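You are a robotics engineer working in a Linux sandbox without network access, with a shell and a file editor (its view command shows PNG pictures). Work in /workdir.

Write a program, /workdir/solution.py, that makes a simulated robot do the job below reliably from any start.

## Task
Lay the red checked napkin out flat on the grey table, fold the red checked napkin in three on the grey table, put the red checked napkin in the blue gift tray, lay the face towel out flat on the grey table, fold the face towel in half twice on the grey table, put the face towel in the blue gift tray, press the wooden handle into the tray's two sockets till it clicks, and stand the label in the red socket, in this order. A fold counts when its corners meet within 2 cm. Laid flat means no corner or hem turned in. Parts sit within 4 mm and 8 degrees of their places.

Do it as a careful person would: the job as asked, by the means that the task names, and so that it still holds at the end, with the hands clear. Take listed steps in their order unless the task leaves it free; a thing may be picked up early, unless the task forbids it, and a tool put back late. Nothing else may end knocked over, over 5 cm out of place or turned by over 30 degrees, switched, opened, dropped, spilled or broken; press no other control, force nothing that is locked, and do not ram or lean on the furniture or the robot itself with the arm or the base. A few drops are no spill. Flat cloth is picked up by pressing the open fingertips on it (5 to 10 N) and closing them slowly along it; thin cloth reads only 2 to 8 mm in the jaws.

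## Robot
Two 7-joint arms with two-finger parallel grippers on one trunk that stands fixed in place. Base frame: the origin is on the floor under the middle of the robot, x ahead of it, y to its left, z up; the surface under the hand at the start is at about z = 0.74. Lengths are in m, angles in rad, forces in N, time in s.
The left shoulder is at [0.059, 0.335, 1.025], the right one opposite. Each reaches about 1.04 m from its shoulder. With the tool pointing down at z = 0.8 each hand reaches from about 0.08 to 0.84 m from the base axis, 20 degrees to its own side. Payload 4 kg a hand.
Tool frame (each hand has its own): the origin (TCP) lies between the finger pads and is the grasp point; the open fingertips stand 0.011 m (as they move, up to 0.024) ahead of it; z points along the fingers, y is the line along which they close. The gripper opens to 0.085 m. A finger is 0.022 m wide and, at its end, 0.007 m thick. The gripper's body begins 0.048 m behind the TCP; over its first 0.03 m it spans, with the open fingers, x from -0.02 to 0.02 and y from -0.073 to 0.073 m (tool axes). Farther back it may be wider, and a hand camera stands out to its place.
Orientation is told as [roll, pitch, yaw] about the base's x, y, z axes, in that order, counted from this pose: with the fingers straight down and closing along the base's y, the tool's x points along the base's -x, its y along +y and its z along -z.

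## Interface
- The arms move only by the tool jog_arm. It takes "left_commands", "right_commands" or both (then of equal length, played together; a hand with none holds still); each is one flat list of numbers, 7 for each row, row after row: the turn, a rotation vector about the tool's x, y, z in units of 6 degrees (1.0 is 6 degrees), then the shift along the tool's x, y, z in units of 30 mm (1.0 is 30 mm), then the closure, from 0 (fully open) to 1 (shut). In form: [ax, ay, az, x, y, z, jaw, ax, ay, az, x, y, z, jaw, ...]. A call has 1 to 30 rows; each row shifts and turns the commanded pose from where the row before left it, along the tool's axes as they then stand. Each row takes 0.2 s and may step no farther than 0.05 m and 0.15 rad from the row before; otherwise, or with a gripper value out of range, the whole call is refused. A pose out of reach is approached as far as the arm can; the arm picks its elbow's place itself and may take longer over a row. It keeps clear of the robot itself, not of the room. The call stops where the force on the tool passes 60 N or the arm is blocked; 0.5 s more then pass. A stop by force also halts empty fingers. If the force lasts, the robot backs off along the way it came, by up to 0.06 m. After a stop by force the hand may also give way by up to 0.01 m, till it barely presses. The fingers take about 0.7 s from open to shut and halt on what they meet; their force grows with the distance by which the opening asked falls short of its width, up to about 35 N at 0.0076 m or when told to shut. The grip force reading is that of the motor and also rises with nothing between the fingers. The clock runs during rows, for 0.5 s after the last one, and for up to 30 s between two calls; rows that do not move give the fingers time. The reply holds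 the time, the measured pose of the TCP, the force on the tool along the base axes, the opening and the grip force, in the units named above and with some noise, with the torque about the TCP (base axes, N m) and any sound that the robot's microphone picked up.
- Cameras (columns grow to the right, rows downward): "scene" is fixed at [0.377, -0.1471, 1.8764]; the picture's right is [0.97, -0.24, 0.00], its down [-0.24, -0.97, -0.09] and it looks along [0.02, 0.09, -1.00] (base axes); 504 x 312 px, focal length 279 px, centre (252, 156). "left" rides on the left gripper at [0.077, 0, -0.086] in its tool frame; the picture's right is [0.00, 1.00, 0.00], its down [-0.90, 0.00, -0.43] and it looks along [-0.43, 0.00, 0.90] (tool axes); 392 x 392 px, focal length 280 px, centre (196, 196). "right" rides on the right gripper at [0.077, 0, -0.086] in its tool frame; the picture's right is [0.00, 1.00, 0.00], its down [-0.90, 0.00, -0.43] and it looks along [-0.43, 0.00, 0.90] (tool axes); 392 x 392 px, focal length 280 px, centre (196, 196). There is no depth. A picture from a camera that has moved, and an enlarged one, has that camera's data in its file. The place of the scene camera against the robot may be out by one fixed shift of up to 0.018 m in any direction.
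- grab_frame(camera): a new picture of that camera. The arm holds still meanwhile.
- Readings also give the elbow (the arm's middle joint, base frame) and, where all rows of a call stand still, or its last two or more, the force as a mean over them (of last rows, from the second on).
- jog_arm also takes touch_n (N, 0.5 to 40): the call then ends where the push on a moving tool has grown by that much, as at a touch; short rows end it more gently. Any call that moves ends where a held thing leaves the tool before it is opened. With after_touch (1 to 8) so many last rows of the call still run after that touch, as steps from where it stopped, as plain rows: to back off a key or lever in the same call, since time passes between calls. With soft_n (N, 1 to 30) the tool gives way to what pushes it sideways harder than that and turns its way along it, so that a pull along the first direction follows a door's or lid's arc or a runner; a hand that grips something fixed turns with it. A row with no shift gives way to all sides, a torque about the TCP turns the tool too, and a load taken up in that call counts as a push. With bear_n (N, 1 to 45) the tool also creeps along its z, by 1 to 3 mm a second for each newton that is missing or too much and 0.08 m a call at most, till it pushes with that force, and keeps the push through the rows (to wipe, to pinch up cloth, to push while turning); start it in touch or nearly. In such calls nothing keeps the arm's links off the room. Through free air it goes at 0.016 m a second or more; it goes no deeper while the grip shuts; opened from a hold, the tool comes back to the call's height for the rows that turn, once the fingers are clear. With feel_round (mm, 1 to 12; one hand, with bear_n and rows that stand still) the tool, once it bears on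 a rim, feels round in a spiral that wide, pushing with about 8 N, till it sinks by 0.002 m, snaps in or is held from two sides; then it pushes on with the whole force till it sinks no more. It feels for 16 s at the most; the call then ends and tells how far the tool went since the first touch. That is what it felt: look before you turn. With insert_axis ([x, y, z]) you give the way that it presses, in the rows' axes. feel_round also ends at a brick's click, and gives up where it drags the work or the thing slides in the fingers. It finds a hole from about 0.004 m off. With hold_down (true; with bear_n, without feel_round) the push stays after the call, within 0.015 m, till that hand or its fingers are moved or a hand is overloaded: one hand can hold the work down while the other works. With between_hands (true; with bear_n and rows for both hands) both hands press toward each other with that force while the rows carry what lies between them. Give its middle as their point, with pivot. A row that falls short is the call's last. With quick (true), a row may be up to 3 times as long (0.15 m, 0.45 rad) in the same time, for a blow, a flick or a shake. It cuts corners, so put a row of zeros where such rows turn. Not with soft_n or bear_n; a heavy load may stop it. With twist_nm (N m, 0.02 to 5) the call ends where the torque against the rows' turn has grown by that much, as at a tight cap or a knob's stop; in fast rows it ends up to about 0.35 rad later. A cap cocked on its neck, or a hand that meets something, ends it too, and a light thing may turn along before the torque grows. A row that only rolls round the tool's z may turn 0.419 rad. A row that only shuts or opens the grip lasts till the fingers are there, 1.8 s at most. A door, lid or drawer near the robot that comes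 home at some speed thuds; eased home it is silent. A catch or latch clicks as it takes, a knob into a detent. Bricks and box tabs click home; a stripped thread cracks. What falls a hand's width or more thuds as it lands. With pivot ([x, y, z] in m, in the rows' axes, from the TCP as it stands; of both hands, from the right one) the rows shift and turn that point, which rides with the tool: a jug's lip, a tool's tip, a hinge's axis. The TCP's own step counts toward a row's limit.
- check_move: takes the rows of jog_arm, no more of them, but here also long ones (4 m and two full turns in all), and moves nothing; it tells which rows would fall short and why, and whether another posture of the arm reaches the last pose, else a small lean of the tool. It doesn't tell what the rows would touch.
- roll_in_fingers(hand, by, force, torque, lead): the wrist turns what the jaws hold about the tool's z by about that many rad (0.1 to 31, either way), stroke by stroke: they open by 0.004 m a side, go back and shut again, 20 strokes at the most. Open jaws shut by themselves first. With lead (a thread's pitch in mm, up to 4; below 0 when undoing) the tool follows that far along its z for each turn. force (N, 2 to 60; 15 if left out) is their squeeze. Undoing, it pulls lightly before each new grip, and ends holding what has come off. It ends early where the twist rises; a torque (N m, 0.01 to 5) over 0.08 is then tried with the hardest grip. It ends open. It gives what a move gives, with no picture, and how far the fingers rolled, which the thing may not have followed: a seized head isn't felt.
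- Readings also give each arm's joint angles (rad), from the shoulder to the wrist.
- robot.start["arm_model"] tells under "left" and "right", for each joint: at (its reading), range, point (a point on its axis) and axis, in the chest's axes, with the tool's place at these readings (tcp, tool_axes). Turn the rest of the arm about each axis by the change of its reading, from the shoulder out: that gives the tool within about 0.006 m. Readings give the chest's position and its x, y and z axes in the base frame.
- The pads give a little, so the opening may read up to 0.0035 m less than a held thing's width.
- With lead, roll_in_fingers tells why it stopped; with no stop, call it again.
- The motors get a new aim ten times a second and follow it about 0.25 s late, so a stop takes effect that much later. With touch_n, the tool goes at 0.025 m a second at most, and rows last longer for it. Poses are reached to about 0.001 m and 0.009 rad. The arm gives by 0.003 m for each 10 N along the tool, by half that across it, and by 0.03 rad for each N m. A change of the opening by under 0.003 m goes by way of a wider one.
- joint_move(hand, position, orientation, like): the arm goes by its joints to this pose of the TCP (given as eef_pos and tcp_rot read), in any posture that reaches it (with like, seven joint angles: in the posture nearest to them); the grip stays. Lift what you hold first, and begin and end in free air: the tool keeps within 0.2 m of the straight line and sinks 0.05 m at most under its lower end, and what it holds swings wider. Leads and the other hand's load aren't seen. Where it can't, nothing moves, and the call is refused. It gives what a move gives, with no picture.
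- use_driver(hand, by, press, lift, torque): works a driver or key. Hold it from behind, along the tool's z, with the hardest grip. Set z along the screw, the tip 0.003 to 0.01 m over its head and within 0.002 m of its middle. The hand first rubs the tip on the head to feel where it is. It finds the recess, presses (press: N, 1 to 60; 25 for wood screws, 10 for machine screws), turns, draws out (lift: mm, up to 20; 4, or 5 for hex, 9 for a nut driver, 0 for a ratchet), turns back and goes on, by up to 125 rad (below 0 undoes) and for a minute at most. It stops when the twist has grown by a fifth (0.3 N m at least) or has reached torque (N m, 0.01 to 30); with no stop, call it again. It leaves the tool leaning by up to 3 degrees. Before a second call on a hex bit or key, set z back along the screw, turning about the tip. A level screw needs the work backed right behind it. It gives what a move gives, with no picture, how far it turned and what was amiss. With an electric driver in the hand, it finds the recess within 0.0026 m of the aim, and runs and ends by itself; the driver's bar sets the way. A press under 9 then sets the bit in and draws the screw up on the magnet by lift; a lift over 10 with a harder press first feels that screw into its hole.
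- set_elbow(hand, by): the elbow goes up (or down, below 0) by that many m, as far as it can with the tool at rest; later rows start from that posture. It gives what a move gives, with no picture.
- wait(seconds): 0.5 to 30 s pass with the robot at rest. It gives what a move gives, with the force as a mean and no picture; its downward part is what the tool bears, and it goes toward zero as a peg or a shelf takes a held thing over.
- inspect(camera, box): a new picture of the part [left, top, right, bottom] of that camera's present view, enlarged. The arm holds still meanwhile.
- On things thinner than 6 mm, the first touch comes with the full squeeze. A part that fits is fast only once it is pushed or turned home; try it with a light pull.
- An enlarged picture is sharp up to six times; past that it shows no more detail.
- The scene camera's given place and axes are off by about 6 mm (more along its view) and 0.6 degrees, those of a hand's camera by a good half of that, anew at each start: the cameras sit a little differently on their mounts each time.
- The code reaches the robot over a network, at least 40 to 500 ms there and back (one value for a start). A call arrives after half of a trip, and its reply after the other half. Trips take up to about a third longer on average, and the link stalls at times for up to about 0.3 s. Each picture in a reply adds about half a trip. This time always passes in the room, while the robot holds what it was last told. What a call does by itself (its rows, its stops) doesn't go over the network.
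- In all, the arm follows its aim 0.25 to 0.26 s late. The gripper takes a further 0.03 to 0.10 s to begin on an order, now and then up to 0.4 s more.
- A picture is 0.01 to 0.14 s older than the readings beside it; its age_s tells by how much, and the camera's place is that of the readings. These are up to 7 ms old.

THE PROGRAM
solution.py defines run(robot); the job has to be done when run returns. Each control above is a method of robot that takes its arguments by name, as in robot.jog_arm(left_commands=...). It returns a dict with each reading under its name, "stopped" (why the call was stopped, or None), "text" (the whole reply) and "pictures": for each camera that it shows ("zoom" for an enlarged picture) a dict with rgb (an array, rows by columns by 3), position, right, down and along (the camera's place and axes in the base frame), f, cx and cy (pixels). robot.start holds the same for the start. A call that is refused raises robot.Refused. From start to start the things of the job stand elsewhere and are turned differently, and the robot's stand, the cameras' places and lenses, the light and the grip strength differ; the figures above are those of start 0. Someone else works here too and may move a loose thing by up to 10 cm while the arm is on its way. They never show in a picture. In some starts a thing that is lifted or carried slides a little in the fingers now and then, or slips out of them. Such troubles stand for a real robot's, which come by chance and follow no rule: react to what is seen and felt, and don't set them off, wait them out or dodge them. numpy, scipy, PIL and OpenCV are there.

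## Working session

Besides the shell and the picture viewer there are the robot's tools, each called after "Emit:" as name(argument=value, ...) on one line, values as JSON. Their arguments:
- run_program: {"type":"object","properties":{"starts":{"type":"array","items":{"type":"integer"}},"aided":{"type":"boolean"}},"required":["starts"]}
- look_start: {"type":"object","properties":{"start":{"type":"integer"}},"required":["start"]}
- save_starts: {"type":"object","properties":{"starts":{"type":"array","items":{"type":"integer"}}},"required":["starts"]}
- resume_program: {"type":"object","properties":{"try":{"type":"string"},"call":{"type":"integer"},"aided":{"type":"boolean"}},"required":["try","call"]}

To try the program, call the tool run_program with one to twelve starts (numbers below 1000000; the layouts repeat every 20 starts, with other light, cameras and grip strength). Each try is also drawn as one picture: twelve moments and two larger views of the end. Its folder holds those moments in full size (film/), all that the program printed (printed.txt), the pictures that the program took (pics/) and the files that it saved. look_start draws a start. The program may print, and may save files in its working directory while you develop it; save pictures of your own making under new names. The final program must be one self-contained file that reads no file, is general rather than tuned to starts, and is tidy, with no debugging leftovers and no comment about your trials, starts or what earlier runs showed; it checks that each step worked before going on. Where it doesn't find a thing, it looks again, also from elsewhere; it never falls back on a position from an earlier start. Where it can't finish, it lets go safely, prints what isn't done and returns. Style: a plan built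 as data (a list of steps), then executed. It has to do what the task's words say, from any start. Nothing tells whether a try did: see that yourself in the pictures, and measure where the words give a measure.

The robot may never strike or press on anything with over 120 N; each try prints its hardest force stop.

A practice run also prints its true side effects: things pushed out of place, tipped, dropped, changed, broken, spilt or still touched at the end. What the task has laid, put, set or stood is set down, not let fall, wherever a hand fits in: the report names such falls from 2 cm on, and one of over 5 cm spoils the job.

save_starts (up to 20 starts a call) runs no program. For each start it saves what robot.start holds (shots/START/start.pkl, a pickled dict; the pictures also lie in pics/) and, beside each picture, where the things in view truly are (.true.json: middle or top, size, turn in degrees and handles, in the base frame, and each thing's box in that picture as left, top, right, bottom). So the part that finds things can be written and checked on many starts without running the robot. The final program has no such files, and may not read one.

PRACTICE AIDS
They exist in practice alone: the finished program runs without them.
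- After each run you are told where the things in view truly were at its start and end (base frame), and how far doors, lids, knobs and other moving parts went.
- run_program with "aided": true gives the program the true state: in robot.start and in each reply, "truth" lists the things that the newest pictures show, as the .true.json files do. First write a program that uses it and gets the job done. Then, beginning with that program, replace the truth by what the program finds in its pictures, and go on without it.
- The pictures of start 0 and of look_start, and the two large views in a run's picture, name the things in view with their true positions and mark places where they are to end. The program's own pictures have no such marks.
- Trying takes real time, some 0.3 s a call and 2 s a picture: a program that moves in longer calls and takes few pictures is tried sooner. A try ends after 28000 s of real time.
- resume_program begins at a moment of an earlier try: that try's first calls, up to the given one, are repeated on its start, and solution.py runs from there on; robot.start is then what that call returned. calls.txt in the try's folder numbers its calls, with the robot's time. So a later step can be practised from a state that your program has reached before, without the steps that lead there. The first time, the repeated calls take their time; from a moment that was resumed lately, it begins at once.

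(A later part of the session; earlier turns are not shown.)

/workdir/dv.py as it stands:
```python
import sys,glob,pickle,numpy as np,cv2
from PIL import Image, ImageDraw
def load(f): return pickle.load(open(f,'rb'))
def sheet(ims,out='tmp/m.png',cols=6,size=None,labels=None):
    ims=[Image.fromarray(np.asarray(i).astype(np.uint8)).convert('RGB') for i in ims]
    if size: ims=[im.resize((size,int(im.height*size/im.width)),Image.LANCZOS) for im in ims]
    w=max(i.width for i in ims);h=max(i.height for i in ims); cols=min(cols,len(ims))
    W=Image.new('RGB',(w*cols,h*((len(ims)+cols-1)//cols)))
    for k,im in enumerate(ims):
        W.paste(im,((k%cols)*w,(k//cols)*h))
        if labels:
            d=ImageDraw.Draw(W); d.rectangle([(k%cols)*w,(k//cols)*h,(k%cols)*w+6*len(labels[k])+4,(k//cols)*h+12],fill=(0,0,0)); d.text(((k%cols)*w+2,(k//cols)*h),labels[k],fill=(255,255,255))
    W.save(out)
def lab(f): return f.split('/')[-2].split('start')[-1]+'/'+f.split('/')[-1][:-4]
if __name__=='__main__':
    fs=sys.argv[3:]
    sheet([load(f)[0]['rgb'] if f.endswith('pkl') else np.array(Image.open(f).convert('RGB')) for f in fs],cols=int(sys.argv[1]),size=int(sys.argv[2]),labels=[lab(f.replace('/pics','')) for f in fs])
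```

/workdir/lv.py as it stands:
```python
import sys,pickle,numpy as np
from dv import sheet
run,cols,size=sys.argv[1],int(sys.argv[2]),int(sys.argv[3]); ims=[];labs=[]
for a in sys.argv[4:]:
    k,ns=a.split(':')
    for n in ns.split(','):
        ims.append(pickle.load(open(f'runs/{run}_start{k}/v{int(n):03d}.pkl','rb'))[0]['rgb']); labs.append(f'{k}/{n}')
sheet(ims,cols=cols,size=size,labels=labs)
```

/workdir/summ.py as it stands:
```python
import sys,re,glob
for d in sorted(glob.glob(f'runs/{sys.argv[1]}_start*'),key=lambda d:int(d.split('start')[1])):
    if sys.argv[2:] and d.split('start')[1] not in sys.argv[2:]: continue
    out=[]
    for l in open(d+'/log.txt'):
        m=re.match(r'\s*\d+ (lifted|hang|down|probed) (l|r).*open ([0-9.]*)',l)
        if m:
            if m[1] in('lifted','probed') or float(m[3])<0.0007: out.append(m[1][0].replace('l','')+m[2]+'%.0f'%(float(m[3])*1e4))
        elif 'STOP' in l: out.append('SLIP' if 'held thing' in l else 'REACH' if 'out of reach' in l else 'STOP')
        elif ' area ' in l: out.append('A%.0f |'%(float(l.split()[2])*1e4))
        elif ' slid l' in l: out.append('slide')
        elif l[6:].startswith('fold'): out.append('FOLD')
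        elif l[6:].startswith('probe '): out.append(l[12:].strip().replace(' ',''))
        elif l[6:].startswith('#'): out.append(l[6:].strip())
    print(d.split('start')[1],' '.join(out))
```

```bash
cd /workdir && python3 summ.py 025
```

```text
0 A129 | l15 A227 | l25 r20 A275 | l29 r0 r4 r14 A430 | l19 r20 A619 | #slide slide A695 | FOLD l21 r16 # hems [0.0086, 0.0088] A221 | #end 17 #scoop 0.05 FOLD r38 A261 | #end 20 #scoop 0.05 FOLD r80 A355 | #end 23 FOLD r29 A369 | #tray 26 A373 | l0 l30 SLIP hl0 A246 | l27 SLIP hl2 A186 | l30 A302 | l75 r42 A556 | l75 r38 A628 | #slide slide A640 | l49 r39 A763 | #slide slide A775 | FOLD l39 r38 A395 | #b 0.003 FOLD l53 r82 l44 l64 A203 | #stack 51 FOLD r155 A204 | #tray 54 #tray 55
1 A135 | l25 A274 | l33 r20 A495 | l22 r18 A626 | #slide slide A699 | FOLD l23 r23 # hems [0.0005, 0.0109] A237 | #end 15 #smooth A254 | #end 18 #scoop 0.037 FOLD r20 r22 r16 #nocarry A254 | #end 21 #scoop 0.037 #nocarry A254 | #end 24 FOLD r22 r28 A221 | #tray 27 A364 | SLIP l0 l31 SLIP hl4 A204 | l68 r0 r32 A306 | l26 r39 A751 | FOLD l44 r32 A379 | #b 0.003 FOLD l76 r83 A199 | #stack 41 FOLD r132 A204 | #tray 44 #tray 45 A204 | r1 r29 A328 | l68 r31 A692 | #the face towel does not come to lie flat
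2 A139 | l25 A194 | l18 r20 A350 | l21 r17 A450 | l22 r20 A291 | l27 r21 A468 | l16 r21 A601 | #slide slide A670 | #rub23 True A672 | l20 r19 #flip A585 | #rub21 True #rub10 True #rub18 True A618 | l15 r19 A691 | #slide slide A700 | FOLD l24 r20 # hems [0.0025, 0.0039] A216 | #end 32 #smooth A237 | #end 35 #scoop 0.028 FOLD r16 r17 r18 #nocarry A237 | #end 38 #scoop 0.028 FOLD r13 r20 r34 A270 | #end 41 FOLD r15 r15 r16 #nocarry A266 | #the red checked napkin does not come to lie flat
3 A138 | l38 A165 | l14 A253 | l19 r39 A462 | l6 r20 hl6 A237 | l22 r19 A211 | l18 A218 | l26 r14 A269 | l23 r13 A566 | #slide slide A645 | #rub16 True A652 | l19 r20 A618 | #slide slide A673 | FOLD l20 r20 # hems [0.0057, 0.0066] A227 | #end 31 #smooth A233 | #end 34 #scoop 0.05 FOLD r39 A273 | #end 37 #scoop 0.05 FOLD r52 A289 | #end 40 FOLD r31 A261 | #tray 43
4 A129 | l17 A267 | l61 r29 A351 | l32 r0 r16 A542 | l31 r21 A541 | l27 r15 A539 | l21 r17 A657 | #slide slide A693 | #rub15 True A695 | FOLD l22 r2 r29 # hems [0.0051, 0.0081] A251 | #end 23 #scoop 0.037 FOLD r19 r16 r20 #nocarry A237 | #end 26 #scoop 0.037 FOLD r32 A307 | #end 29 FOLD r21 r25 r22 #nocarry A295 | l22 r44 A411 | #the red checked napkin does not come to lie flat
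5 A141 | l18 A238 | r24 A284 | l23 r16 A463 | l15 r23 A541 | l23 r77 A600 | #slide slide A678 | #rub16 True A679 | #rub10 True A681 | l20 r0 r16 #flip A583 | #rub11 True A591 | l21 r23 A691 | #slide slide A707 | FOLD l21 r19 # hems [0.0126, 0.0107] A196 | #end 31 #smooth A192 | #end 34 #scoop 0.028 FOLD r17 r0 r15 #nocarry A194 | #end 37 #scoop 0.028 #nocarry A194 | #end 40 FOLD r17 r24 r18 #nocarry A193 | #the red checked napkin does not come to lie flat
6 A135 | l19 A231 | l31 r28 A384 | l1 r20 l24 A257 | l22 r22 A418 | l22 r21 A536 | l22 r22 A633 | #slide slide A653 | #rub35 True #rub20 True A653 | l17 r20 #flip A607 | #rub24 True #rub19 True A633 | #rub11 True A637 | l20 r16 A667 | #slide slide A693 | FOLD l20 r23 # hems [0.0025, -0.0029] A227 | #end 34 #smooth A238 | #end 37 #scoop 0.05 FOLD r33 A224 | #end 40 #scoop 0.05 FOLD r29 A226 | #end 43 FOLD r32 A219 | #tray 46
7 A134 | l18 A292 | l18 r18 A619 | #slide slide A658 | #rub14 True #rub13 True #rub40 True A671 | l19 r25 A674 | #slide slide A694 | #rub18 True A695 | FOLD l20 r20 # hems [0.0058, 0.0109] A225 | #end 22 #smooth A244 | #end 25 #scoop 0.037 FOLD r24 r26 A245 | #end 28 #scoop 0.037 FOLD r22 r20 r26 A277 | #end 31 FOLD
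8 A131 | l20 A210 | l26 r6 hr6 A204 | l27 r20 A255 | l24 r28 A378 | l27 r16 A529 | l22 r21 A625 | #slide slide A650 | #rub13 True #rub13 True A650 | #rub10 True A652 | l20 r20 #flip A523 | SLIP l0 r23 l21 A619 | #slide slide A656 | #rub9 True #rub9 True A658 | l20 r20 A653 | #slide slide A672 | FOLD l16 r20 # hems [0.01, 0.0111] A203 | #end 37 #scoop 0.028 FOLD r20 r22 r23 #nocarry A196 | #end 40 #scoop 0.028 #nocarry A196 | #end 43 FOLD r18 r16 r18 #nocarry A191 | #the red checked napkin does not come to lie flat
9 A131 | l21 A188 | l27 A236 | SLIP l0 r24 l25 A363 | l22 r20 A437 | l14 r0 r17 A589 | #slide slide A635 | #rub11 True #rub11 True #rub36 True #rub10 True A635 | #rub13 True #rub32 True #rub9 True A647 | l17 r23 #flip A552 | #rub12 True A559 | l21 r22 A654 | #slide slide A692 | FOLD l16 r15 # hems [0.0061, 0.0052] A222 | #end 31 #smooth A220 | #end 34 #scoop 0.05 FOLD r37 A222 | #end 37 #scoop 0.05 FOLD r26 A317 | #end 40 FOLD r50 A313 | #tray 43
10 A161 | l17 A204 | l20 r27 A345 | l22 r11 A274 | l18 r21 A426 | l24 r15 A481 | l16 r17 A522 | l20 r15 A642 | #slide slide A680 | FOLD l19 r15 # hems [0.0094, 0.0031] A250 | #end 23 #smooth A254 | #end 26 #scoop 0.037 FOLD r15 r15 r17 #nocarry A222 | #end 29 #scoop 0.037 FOLD r22 r29 A260 | #end 32 FOLD r19 r19 r20 #nocarry A276 | #the red checked napkin does not come to lie flat
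11 A148 | l23 A207 | l21 A205 | l29 r21 A286 | l15 r24 A411 | l18 r16 A378 | l21 r19 A543 | l14 r14 A658 | #slide slide A678 | #rub21 True A673 | l15 r18 #flip A577 | #rub23 True A572 | l20 r16 A633 | #slide slide A676 | FOLD l21 r15 # hems [0.0051, 0.0042] A221 | #end 34 #smooth A230 | #end 37 #scoop 0.028 FOLD r17 r0 r15 #nocarry A228 | #end 40 #scoop 0.028 #nocarry A228 | #end 43 FOLD r22 r0 r0 #nocarry A222 | #the red checked napkin does not come to lie flat
```

```bash
cd /workdir && python3 lv.py 025 8 245 1:14,15,17,18,20,21,26,27 3:30,31,33,34,36,37,39,40 6:33,34,36,37,39,40,42,43 9:30,31,33,34,36,37,39,40 0:16,17,19,20,22,23,25,26 2:31,32,34,35,37,38,40,41 5:30,31,33,34,36,37,39,40
```

```text
(no output)
```

View /workdir/tmp/m.png

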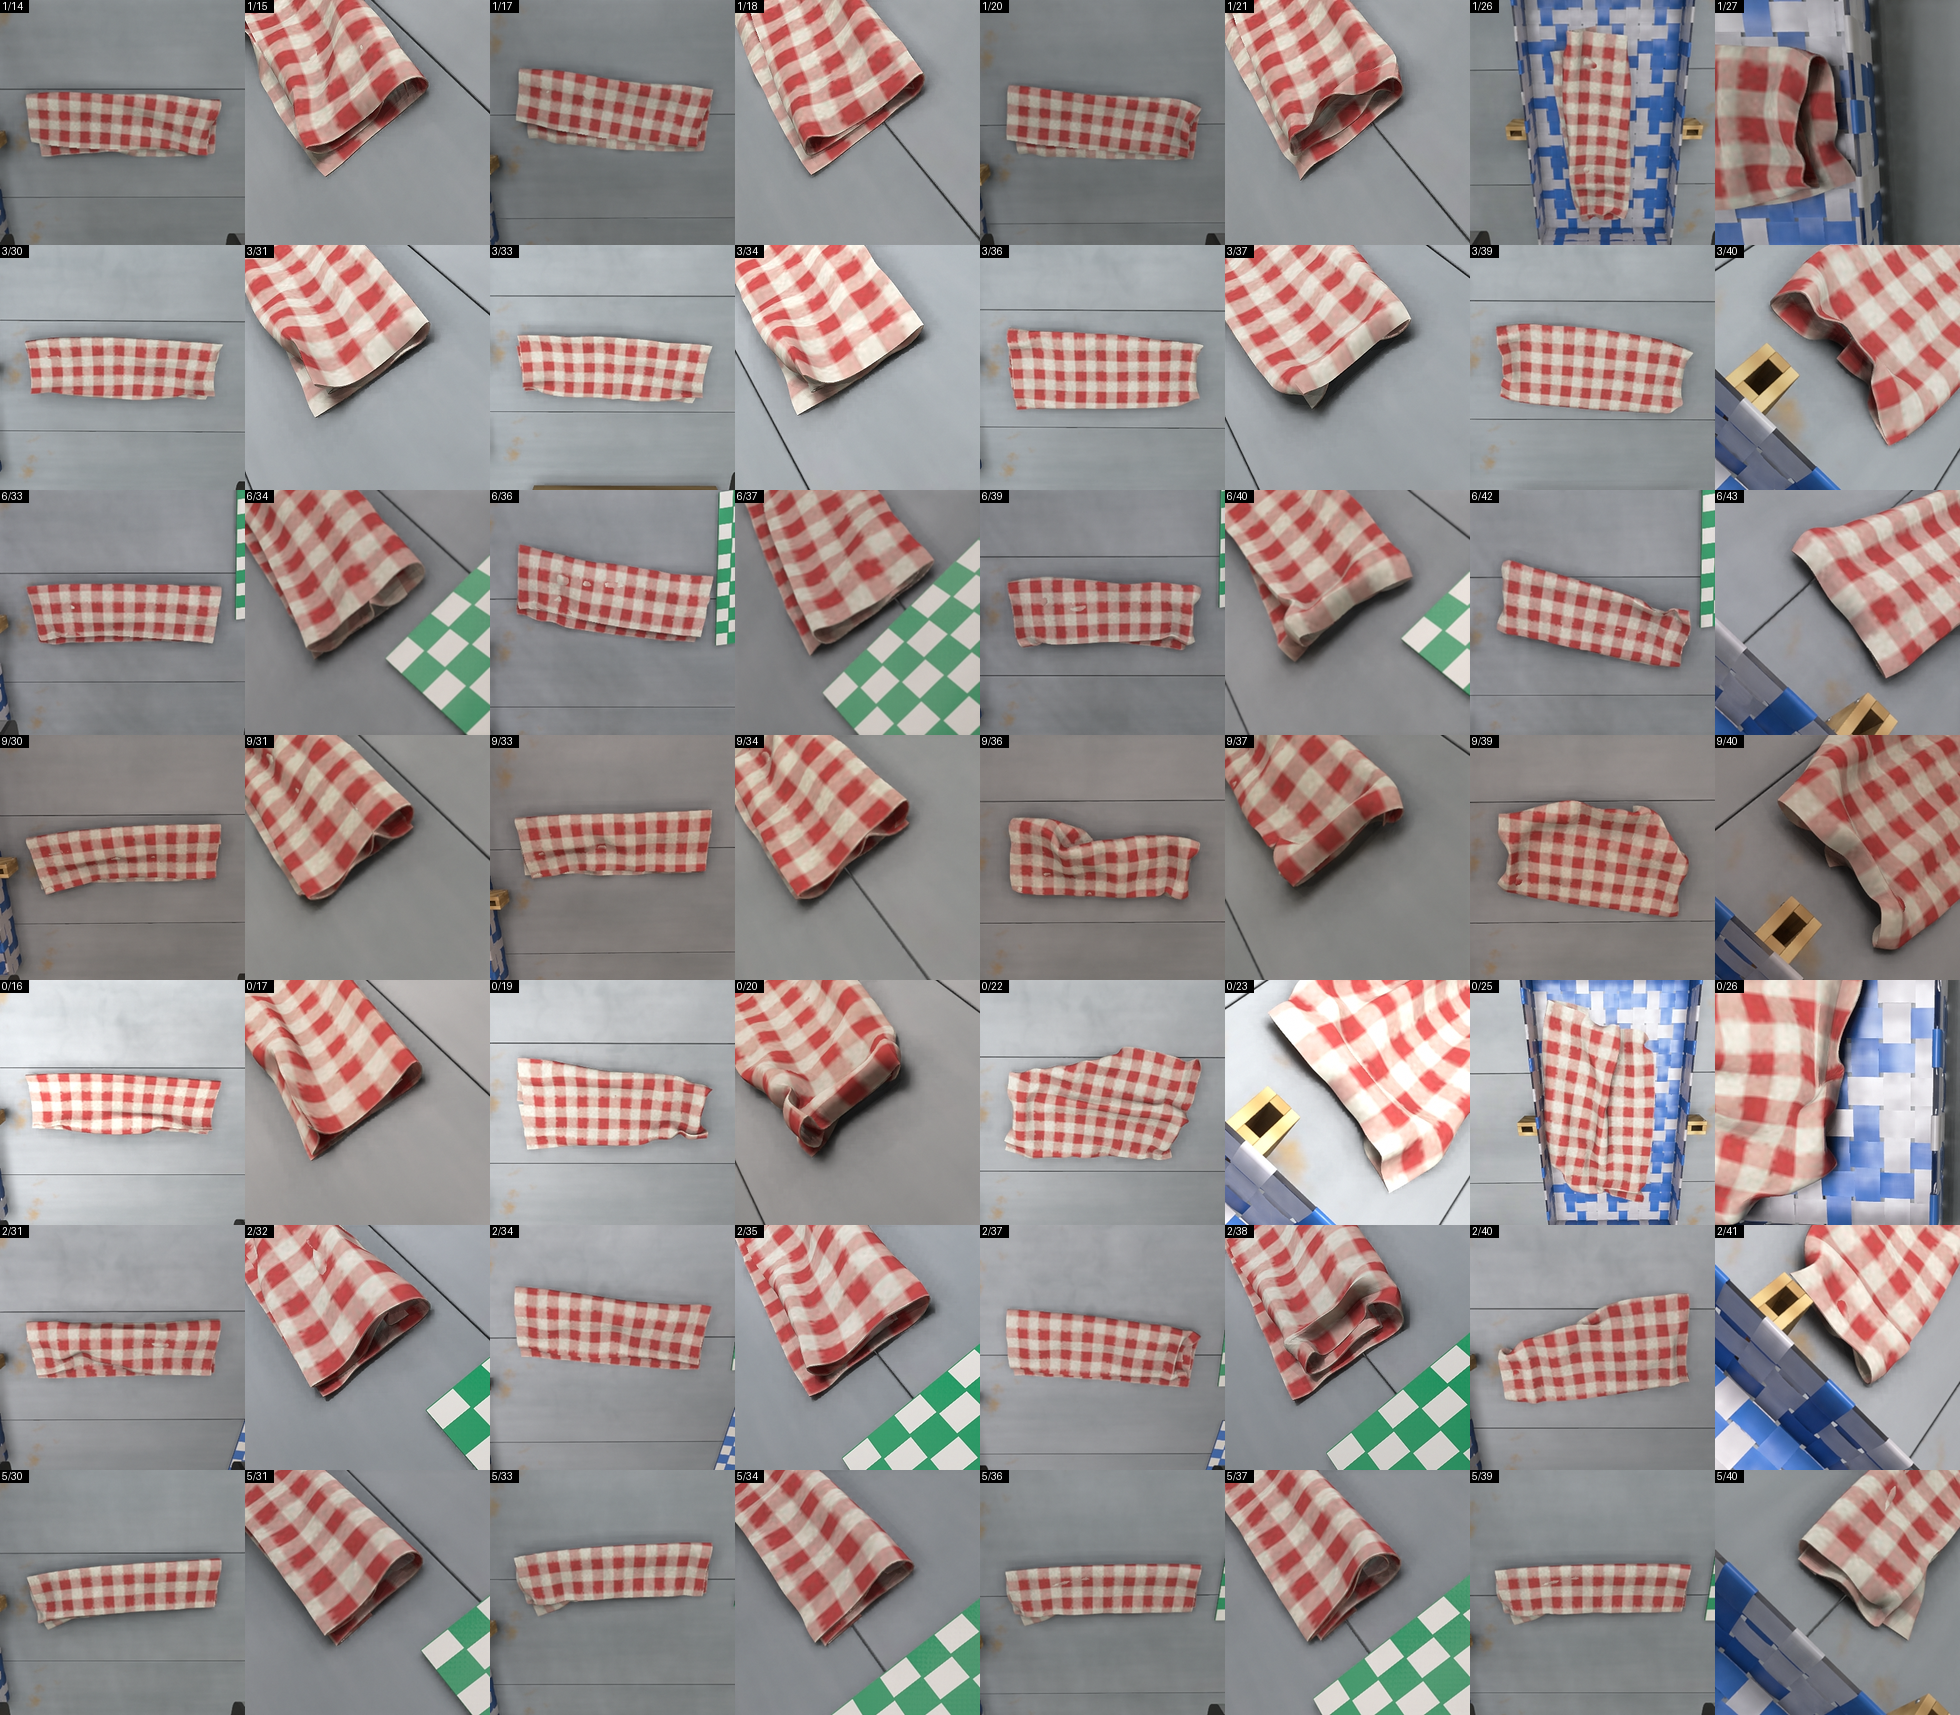

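```bash
cd /workdir && for r in 021 022 023; do python3 summ.py $r | python3 -c "
import sys,re
for l in sys.stdin:
    k=l.split()[0]
    for m in re.finditer(r'hems[^|]*\|([^|]*\|[^|]{0,12})',l): print('$r',k,m[0][:170])
"; done; grep -n "STRIP_SCOOP =" old/src_02*/54*; grep -n -A3 "def strip_into_tray" old/src_021/54* old/src_022/54* | cut -c1-200
```

```text
021 8 hems [0.0013, -0.0029] A235 | #end 17 FOLD l97 r63 A214 | #tray 20 A3
021 9 hems [0.011, 0.0078] A245 | #end 23 FOLD l58 r18 r68 A242 | #tray 26 A3
021 10 hems [0.0097, 0.0143] A226 | #end 23 FOLD l22 r26 l83 r22 r85 A376 | #tray 26 A3
023 2 hems [0.0095, 0.0191] A222 | #end 19 FOLD l32 r59 l26 l20 #nocarry A205 | l61 r51 A19
023 3 hems [0.01, 0.0073] A227 | #end 27 FOLD l21 r68 l84 A188 | #tray 30 A3
023 5 hems [0.0, 0.011] A228 | #end 43 FOLD l29 r31 l32 r35 l32 #nocarry A219 | #the red ch
023 9 hems [0.0094, 0.0123] A225 | #end 37 FOLD l63 r47 A223 | #tray 40 A3
023 11 hems [0.0086, 0.007] A241 | #end 32 FOLD l40 r29 r24 r35 A195 | #tray 35 A3
old/src_021/54_fold.py:5:STRIP_SCOOP = Pinch(0.045, -0.006, 8, 0.08)
old/src_022/54_fold.py:5:STRIP_SCOOP = Pinch(0.045, -0.006, 8, 0.08)
old/src_023/54_fold.py:5:STRIP_SCOOP = Pinch(0.05, -0.004, 8, 0.08)
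old/src_021/54_fold.py:93:    def strip_into_tray(self, outline, tray):
old/src_021/54_fold.py-94-        """Lets the strip hang from both hands by its closed edge, turns it to run along the tray and lays it across the floor."""
old/src_021/54_fold.py-95-        arms, edge = self.arms, outline.edge(-AHEAD)
old/src_021/54_fold.py-96-        turn = nearest_turn(tray.angle - bearing(edge.way), QUARTER, np.pi)
--
old/src_022/54_fold.py:93:    def strip_into_tray(self, outline, tray):
old/src_022/54_fold.py-94-        """Lets the strip hang from both hands by its closed edge, turns it to run along the tray and lays it across the floor."""
old/src_022/54_fold.py-95-        arms, edge = self.arms, outline.edge(-AHEAD)
old/src_022/54_fold.py-96-        turn = nearest_turn(tray.angle - bearing(edge.way), QUARTER, np.pi)
```

```bash
cd /workdir && python3 lv.py 021 4 400 8:16,17,19,20 9:22,23,25,26 && cp tmp/m.png tmp/a.png && python3 lv.py 023 4 400 3:26,27,29,30 9:36,37,39,40 11:31,32,34,35 && python3 -c "
from PIL import Image
a=Image.open('tmp/a.png');b=Image.open('tmp/m.png');c=Image.new('RGB',(a.width,a.height+b.height));c.paste(a,(0,0));c.paste(b,(0,a.height));c.save('tmp/m.png')"
```

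```text
(no output)
```

View /workdir/tmp/m.png

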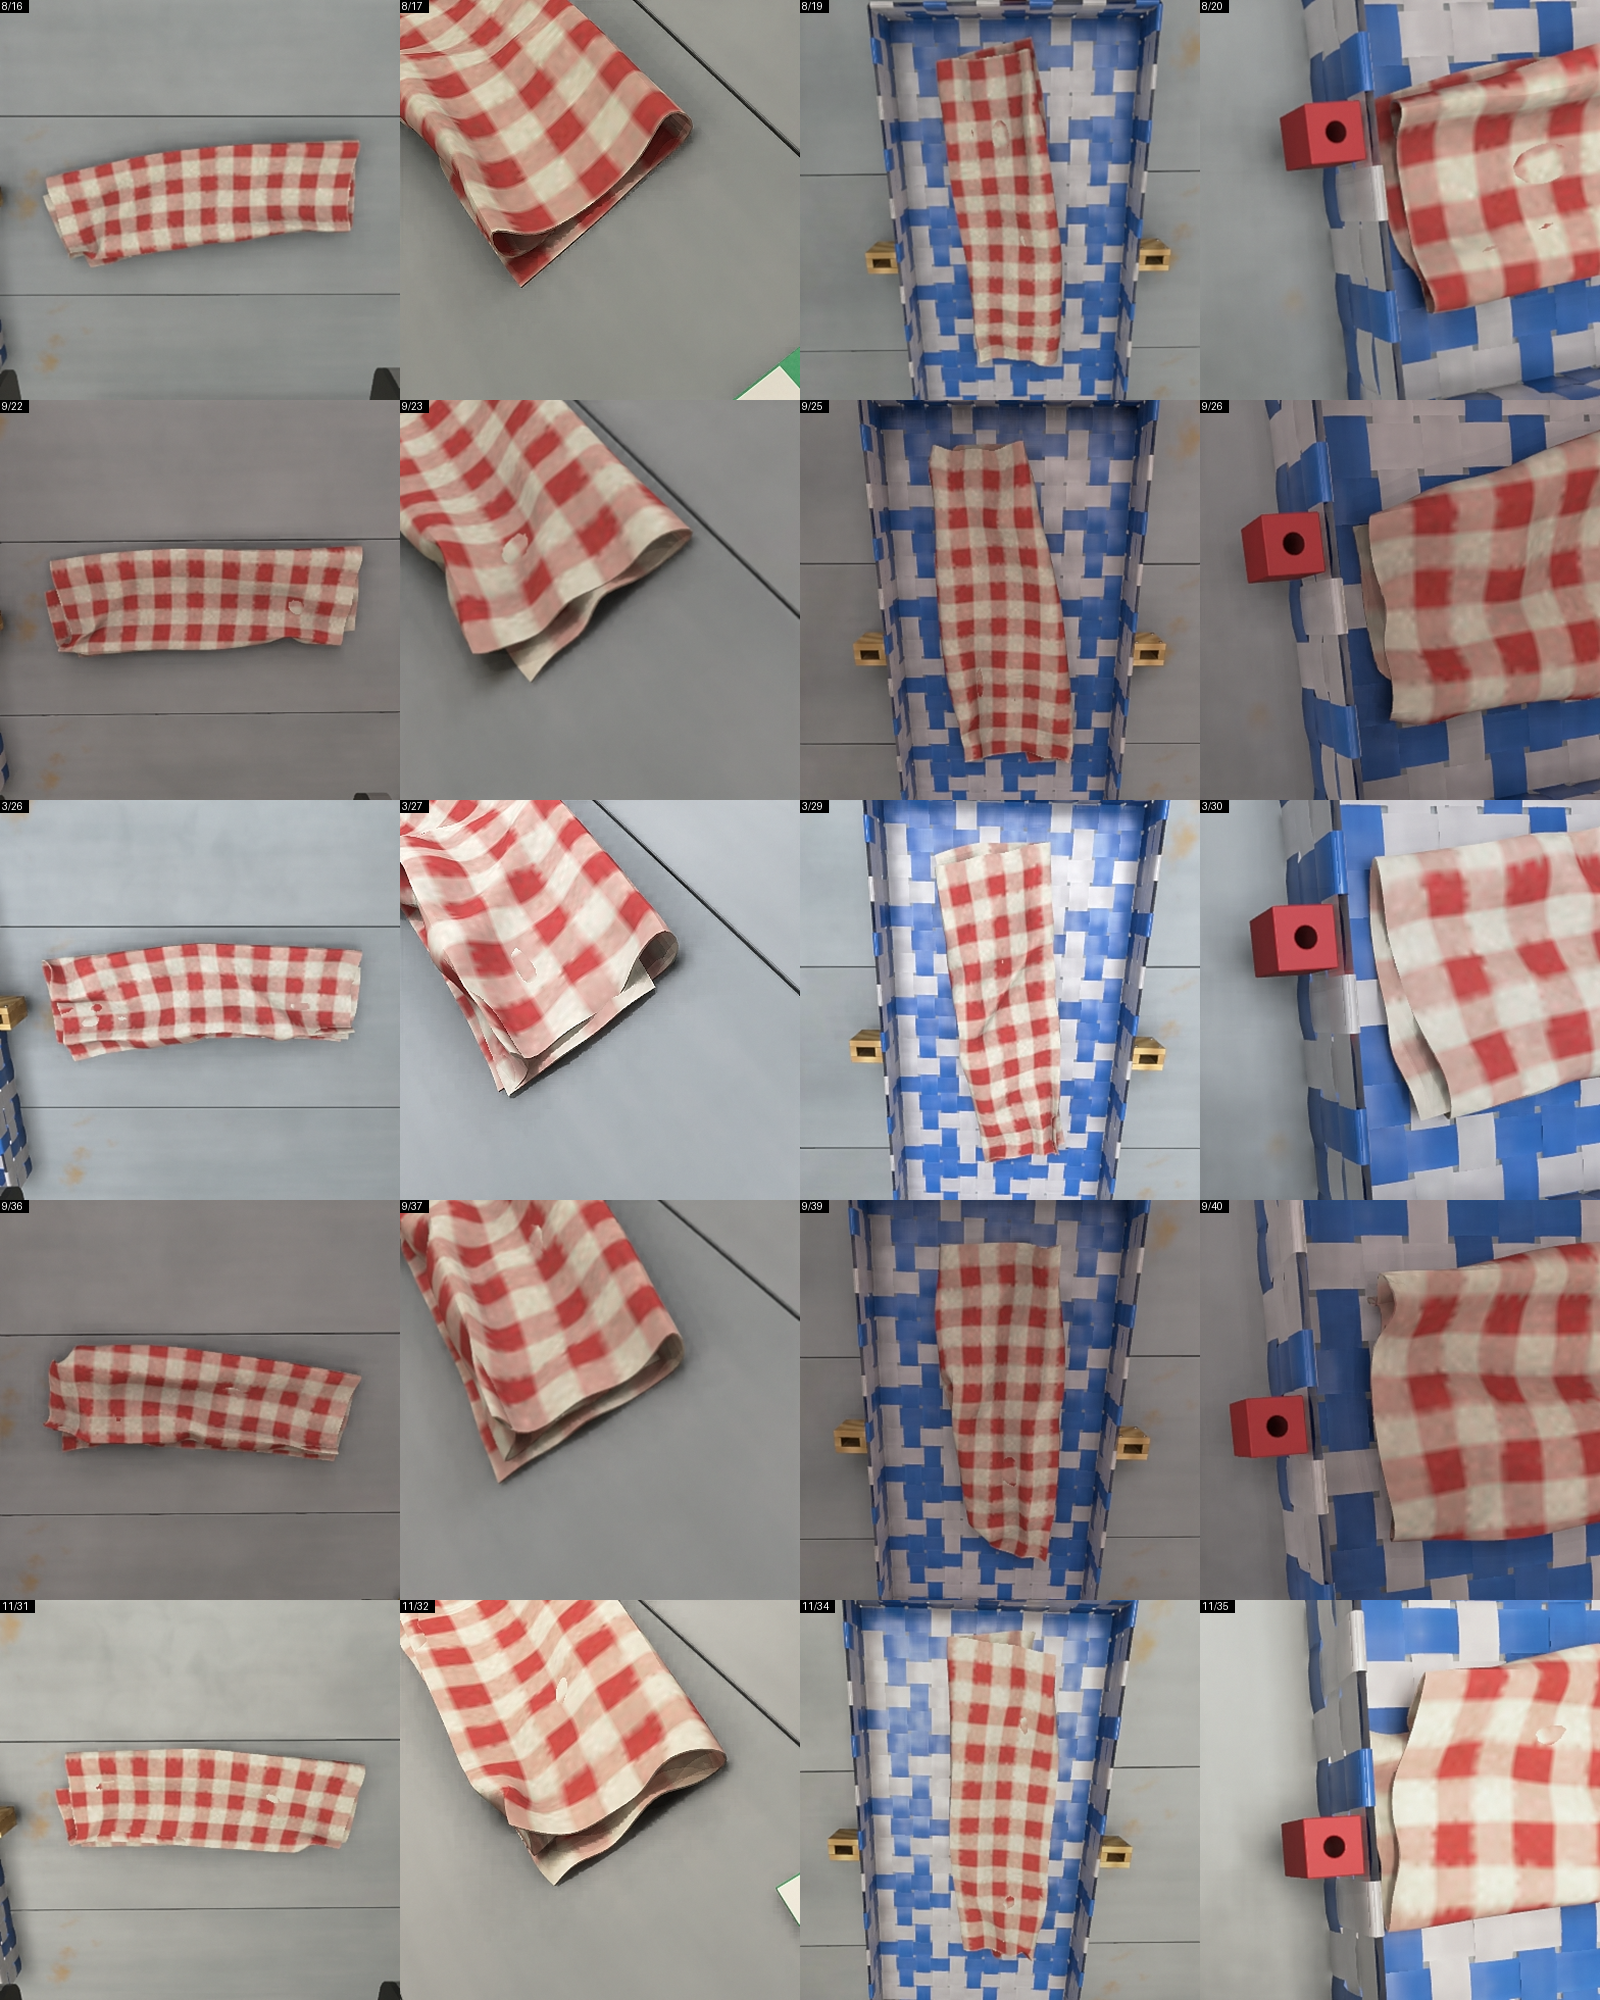

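```bash
cd /workdir; ls; wc -l src/*.py body.py; cat src/10_core.py
```

```text
__pycache__
body.py
body_unfold.py
build.sh
calib.pkl
dv.py
ed.py
grid.py
lib0.py
lv.py
mock.py
mont.py
old
pics
q0.txt
queue.txt
runs
seq.py
shots
sol.py
solution.py
src
start0
stat1.py
stat2.py
stat3.py
stat4.py
summ.py
t1.py
t10.py
t11.py
t12.py
t13.py
t14.py
t15.py
t16.py
t17.py
t2.py
t20.py
t21.py
t3.py
t4.py
t5.py
t6.py
t7.py
t8.py
t9.py
tmp
  201 src/10_core.py
   84 src/20_view.py
   68 src/25_calibrate.py
  180 src/30_outline.py
   41 src/40_room.py
  109 src/45_worker.py
  215 src/50_cloth.py
  255 src/52_spread.py
  137 src/54_fold.py
  100 src/90_dev.py
   57 body.py
 1447 total
import copy
import itertools
from collections import namedtuple

import cv2
import numpy as np
from scipy import ndimage, optimize
from scipy.spatial.transform import Rotation

HANDS = ("left", "right")
SIDE = {"left": 1.0, "right": -1.0}
FULL_OPENING = 0.0853
QUARTER = np.pi / 2
GIVE = np.array([0.00015, 0.00015, 0.0003])   # m the arm yields for each newton


class StepFailed(Exception):
    """A step of the plan could not be brought to its end."""


# ------------------------------------------------------------------ geometry

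def unit(v):
    v = np.asarray(v, float)
    return v / max(np.linalg.norm(v), 1e-12)


def heading(angle):
    return np.array([np.cos(angle), np.sin(angle)])


def bearing(v):
    return float(np.arctan2(v[1], v[0]))


def left_of(v):
    return np.array([-v[1], v[0]])


def nearest_turn(angle, to, period=2 * np.pi):
    """The angle plus the multiple of the period that lies nearest to `to`."""
    return to + (angle - to + period / 2) % period - period / 2


def pose(xy, z, yaw=0.0, pitch=0.0, roll=0.0):
    """A tool pose: position, then yaw (not wrapped, it tells the wrist's winding), pitch and roll."""
    return np.array([xy[0], xy[1], z, yaw, pitch, roll], float)


def axes_of(p):
    (cy, cp, cr), (sy, sp, sr) = np.cos(p[3:]), np.sin(p[3:])
    return np.array([[-cy * cp, cy * sp * sr - sy * cr, -cy * sp * cr - sy * sr],
                     [-sy * cp, sy * sp * sr + cy * cr, -sy * sp * cr + cy * sr],
                     [sp, cp * sr, -cp * cr]])


def shifted(p, dx=0.0, dy=0.0, dz=0.0):
    return p + np.array([dx, dy, dz, 0, 0, 0])


def tip_reach(opening):
    """How far the fingertips stand ahead of the TCP at this opening."""
    return 0.024 - 0.013 * (opening / FULL_OPENING) ** 2.3


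# -------------------------------------------------------------------- motion

class Reach:
    """What one arm can reach, judged by where its wrist would be."""

    def __init__(self, start, hand):
        model = start["arm_model"][hand]
        points = np.array(model["point"] + [model["tcp"]]) @ np.array(start["chest axes"]) + start["chest position"]
        self.side = SIDE[hand]
        self.shoulder = points[1]
        self.upper, self.fore, self.hand = np.linalg.norm(np.diff(points[[1, 3, 5, 7]], axis=0), axis=1)

    def to_wrist(self, p):
        return p[:3] - self.hand * axes_of(p)[:, 2] - self.shoulder

    def shortfall(self, p):
        """Above zero where the elbow or the wrist would come too near the end of its range."""
        line = self.to_wrist(p)
        span = np.linalg.norm(line)
        dip = np.arccos(np.clip((span ** 2 + self.fore ** 2 - self.upper ** 2) / (2 * span * self.fore), -1, 1))
        slope = np.arcsin(line[2] / span) - dip
        forearm = np.r_[np.cos(slope) * unit(line[:2]), np.sin(slope)]
        bend = np.arccos(np.clip(forearm @ axes_of(p)[:, 2], -1, 1))
        return max(span - (self.upper + self.fore - 0.02), 0.29 - span, 0.3 * (bend - 1.9))

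    def can_wind(self, p):
        return 0.1 < self.side * (p[3] - bearing(self.to_wrist(p))) < 5.7

    def leaned(self, p):
        """The pose, with the tool leaned as far as it takes to bring it within reach."""
        p = p.copy()
        for _ in range(12):
            short = self.shortfall(p)
            if short <= 1e-4:
                break
            slope = np.array([self.shortfall(p + 1e-3 * np.eye(6)[k]) - short for k in (4, 5)]) / 1e-3
            p[4:] -= unit(slope) * min(0.1, short / max(np.linalg.norm(slope), 1e-6))
        return p


class Arms:
    """Both arms, moved through way points given in the base frame."""

    def __init__(self, robot):
        self.robot = robot
        self.reading = robot.start
        self.aim = {h: np.zeros(6) for h in HANDS}
        self.aim = {h: self.measured(h) for h in HANDS}
        self.gap = {h: FULL_OPENING for h in HANDS}
        self.reach = {h: Reach(robot.start, h) for h in HANDS}

    def measured(self, hand):
        roll, pitch, yaw = self.reading[hand + "_tcp_rot"]
        return np.r_[self.reading[hand + "_eef_pos"], nearest_turn(yaw, self.aim[hand][3]), pitch, roll]

    def opening(self, hand):
        return self.reading[hand + "_opening"]

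    def force(self, hand):
        return np.array(self.reading[hand + "_ft_force"])

    def note(self, reply):
        if "left_eef_pos" in reply:
            self.reading = reply
        return reply

    def play(self, tracks, gaps=None, **options):
        """Runs one row for each pose of the tracks; gaps holds each hand's opening, or one for each row."""
        count = len(next(iter(tracks.values())))
        rows = {}
        for hand, track in tracks.items():
            widths = np.broadcast_to((gaps or {}).get(hand, self.gap[hand]), count)
            before, rows[hand] = self.aim[hand], []
            for p, width in zip(track, widths):
                axes = axes_of(before)
                turn = Rotation.from_matrix(axes.T @ axes_of(p)).as_rotvec() / np.radians(6)
                shift = axes.T @ (p[:3] - before[:3]) / 0.03
                rows[hand].append([*turn, *shift, np.clip(1 - width / FULL_OPENING, 0, 1)])
                before = p
        for first in range(0, count, 30):
            last = min(first + 30, count) - 1
            commands = {h + "_commands": [float(v) for row in rows[h][first:last + 1] for v in row] for h in rows}
            reply = self.note(self.robot.jog_arm(**commands, **options))
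            for hand, track in tracks.items():
                self.aim[hand] = np.array(track[last])
                self.gap[hand] = FULL_OPENING * (1 - rows[hand][last][6])
            if reply["stopped"] or "bear_n" in options or "out of reach" in reply["text"]:
                for hand in tracks:
                    self.aim[hand] = shifted(self.measured(hand), *(-GIVE * self.force(hand)))
            if reply["stopped"] or "out of reach" in reply["text"]:
                if 'as much as was asked' not in str(reply["stopped"]): log('STOP', str(reply["stopped"])[:70], [l[:260] for l in reply["text"].split("\n") if "out of reach" in l], {h: np.round(self.aim[h], 3).tolist() for h in tracks})
                break
        return reply

    def move(self, paths, gaps=None, speed=0.22, spin=0.7, **options):
        """Moves the hands together through their way points, leaning them where reach asks for it."""
        def durations(points):
            legs = [np.maximum(np.linalg.norm(np.diff(p[:, :3], axis=0), axis=1) / speed,
                               np.linalg.norm(np.diff(p[:, 3:], axis=0), axis=1) / spin) for p in points.values()]
            return np.r_[0, np.cumsum(np.maximum(np.max(legs, axis=0), 1e-6))]

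        def sampled(points, marks, times):
            return {h: np.column_stack([np.interp(times, marks, column) for column in p.T]) for h, p in points.items()}

        points = {h: np.vstack([self.aim[h], np.atleast_2d(p)]) for h, p in paths.items()}
        marks = durations(points)
        points = sampled(points, marks, np.union1d(marks, np.arange(0, marks[-1], 0.04 / speed)))
        points = {h: np.array([p[0]] + [self.reach[h].leaned(q) for q in p[1:]]) for h, p in points.items()}
        marks = durations(points)
        weights = np.ones(int(np.ceil(marks[-1] / 0.2 + 0.35)))
        if len(weights) > 2:
            weights = np.r_[weights[1:], 0.65, 0.25]
        return self.play(sampled(points, marks, np.cumsum(weights) / weights.sum() * marks[-1]), gaps, **options)

    def arrived(self, hand, p):
        return np.linalg.norm(self.aim[hand][:3] - p[:3]) < 0.005 and abs(self.aim[hand][3] - p[3]) < 0.06

    def is_contorted(self, hand):
        joints = self.reading[hand + "_joint angles"]
        return joints[1] < -0.35 or abs(joints[2]) > 1.6 or abs(joints[4]) > 1.9

    def straighten(self, hand, p):
        """Brings the arm to this pose by its joints, in the posture that it had at the start."""
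        try:
            self.note(self.robot.joint_move(hand=hand, position=p[:3].tolist(), orientation=p[:2:-1].tolist(),
                                            like=self.robot.start[hand + "_joint angles"]))
        except self.robot.Refused as e:
            log('REFUSED', str(e)[:300])
            return
        self.aim[hand] = p
        self.aim[hand] = self.measured(hand)
        state(self, 'straightened', [hand])

    def hold(self, gaps, rows=1, **options):
        """Rows that stand still and only work the fingers."""
        return self.play({h: [self.aim[h]] * rows for h in gaps}, gaps, **options)
```

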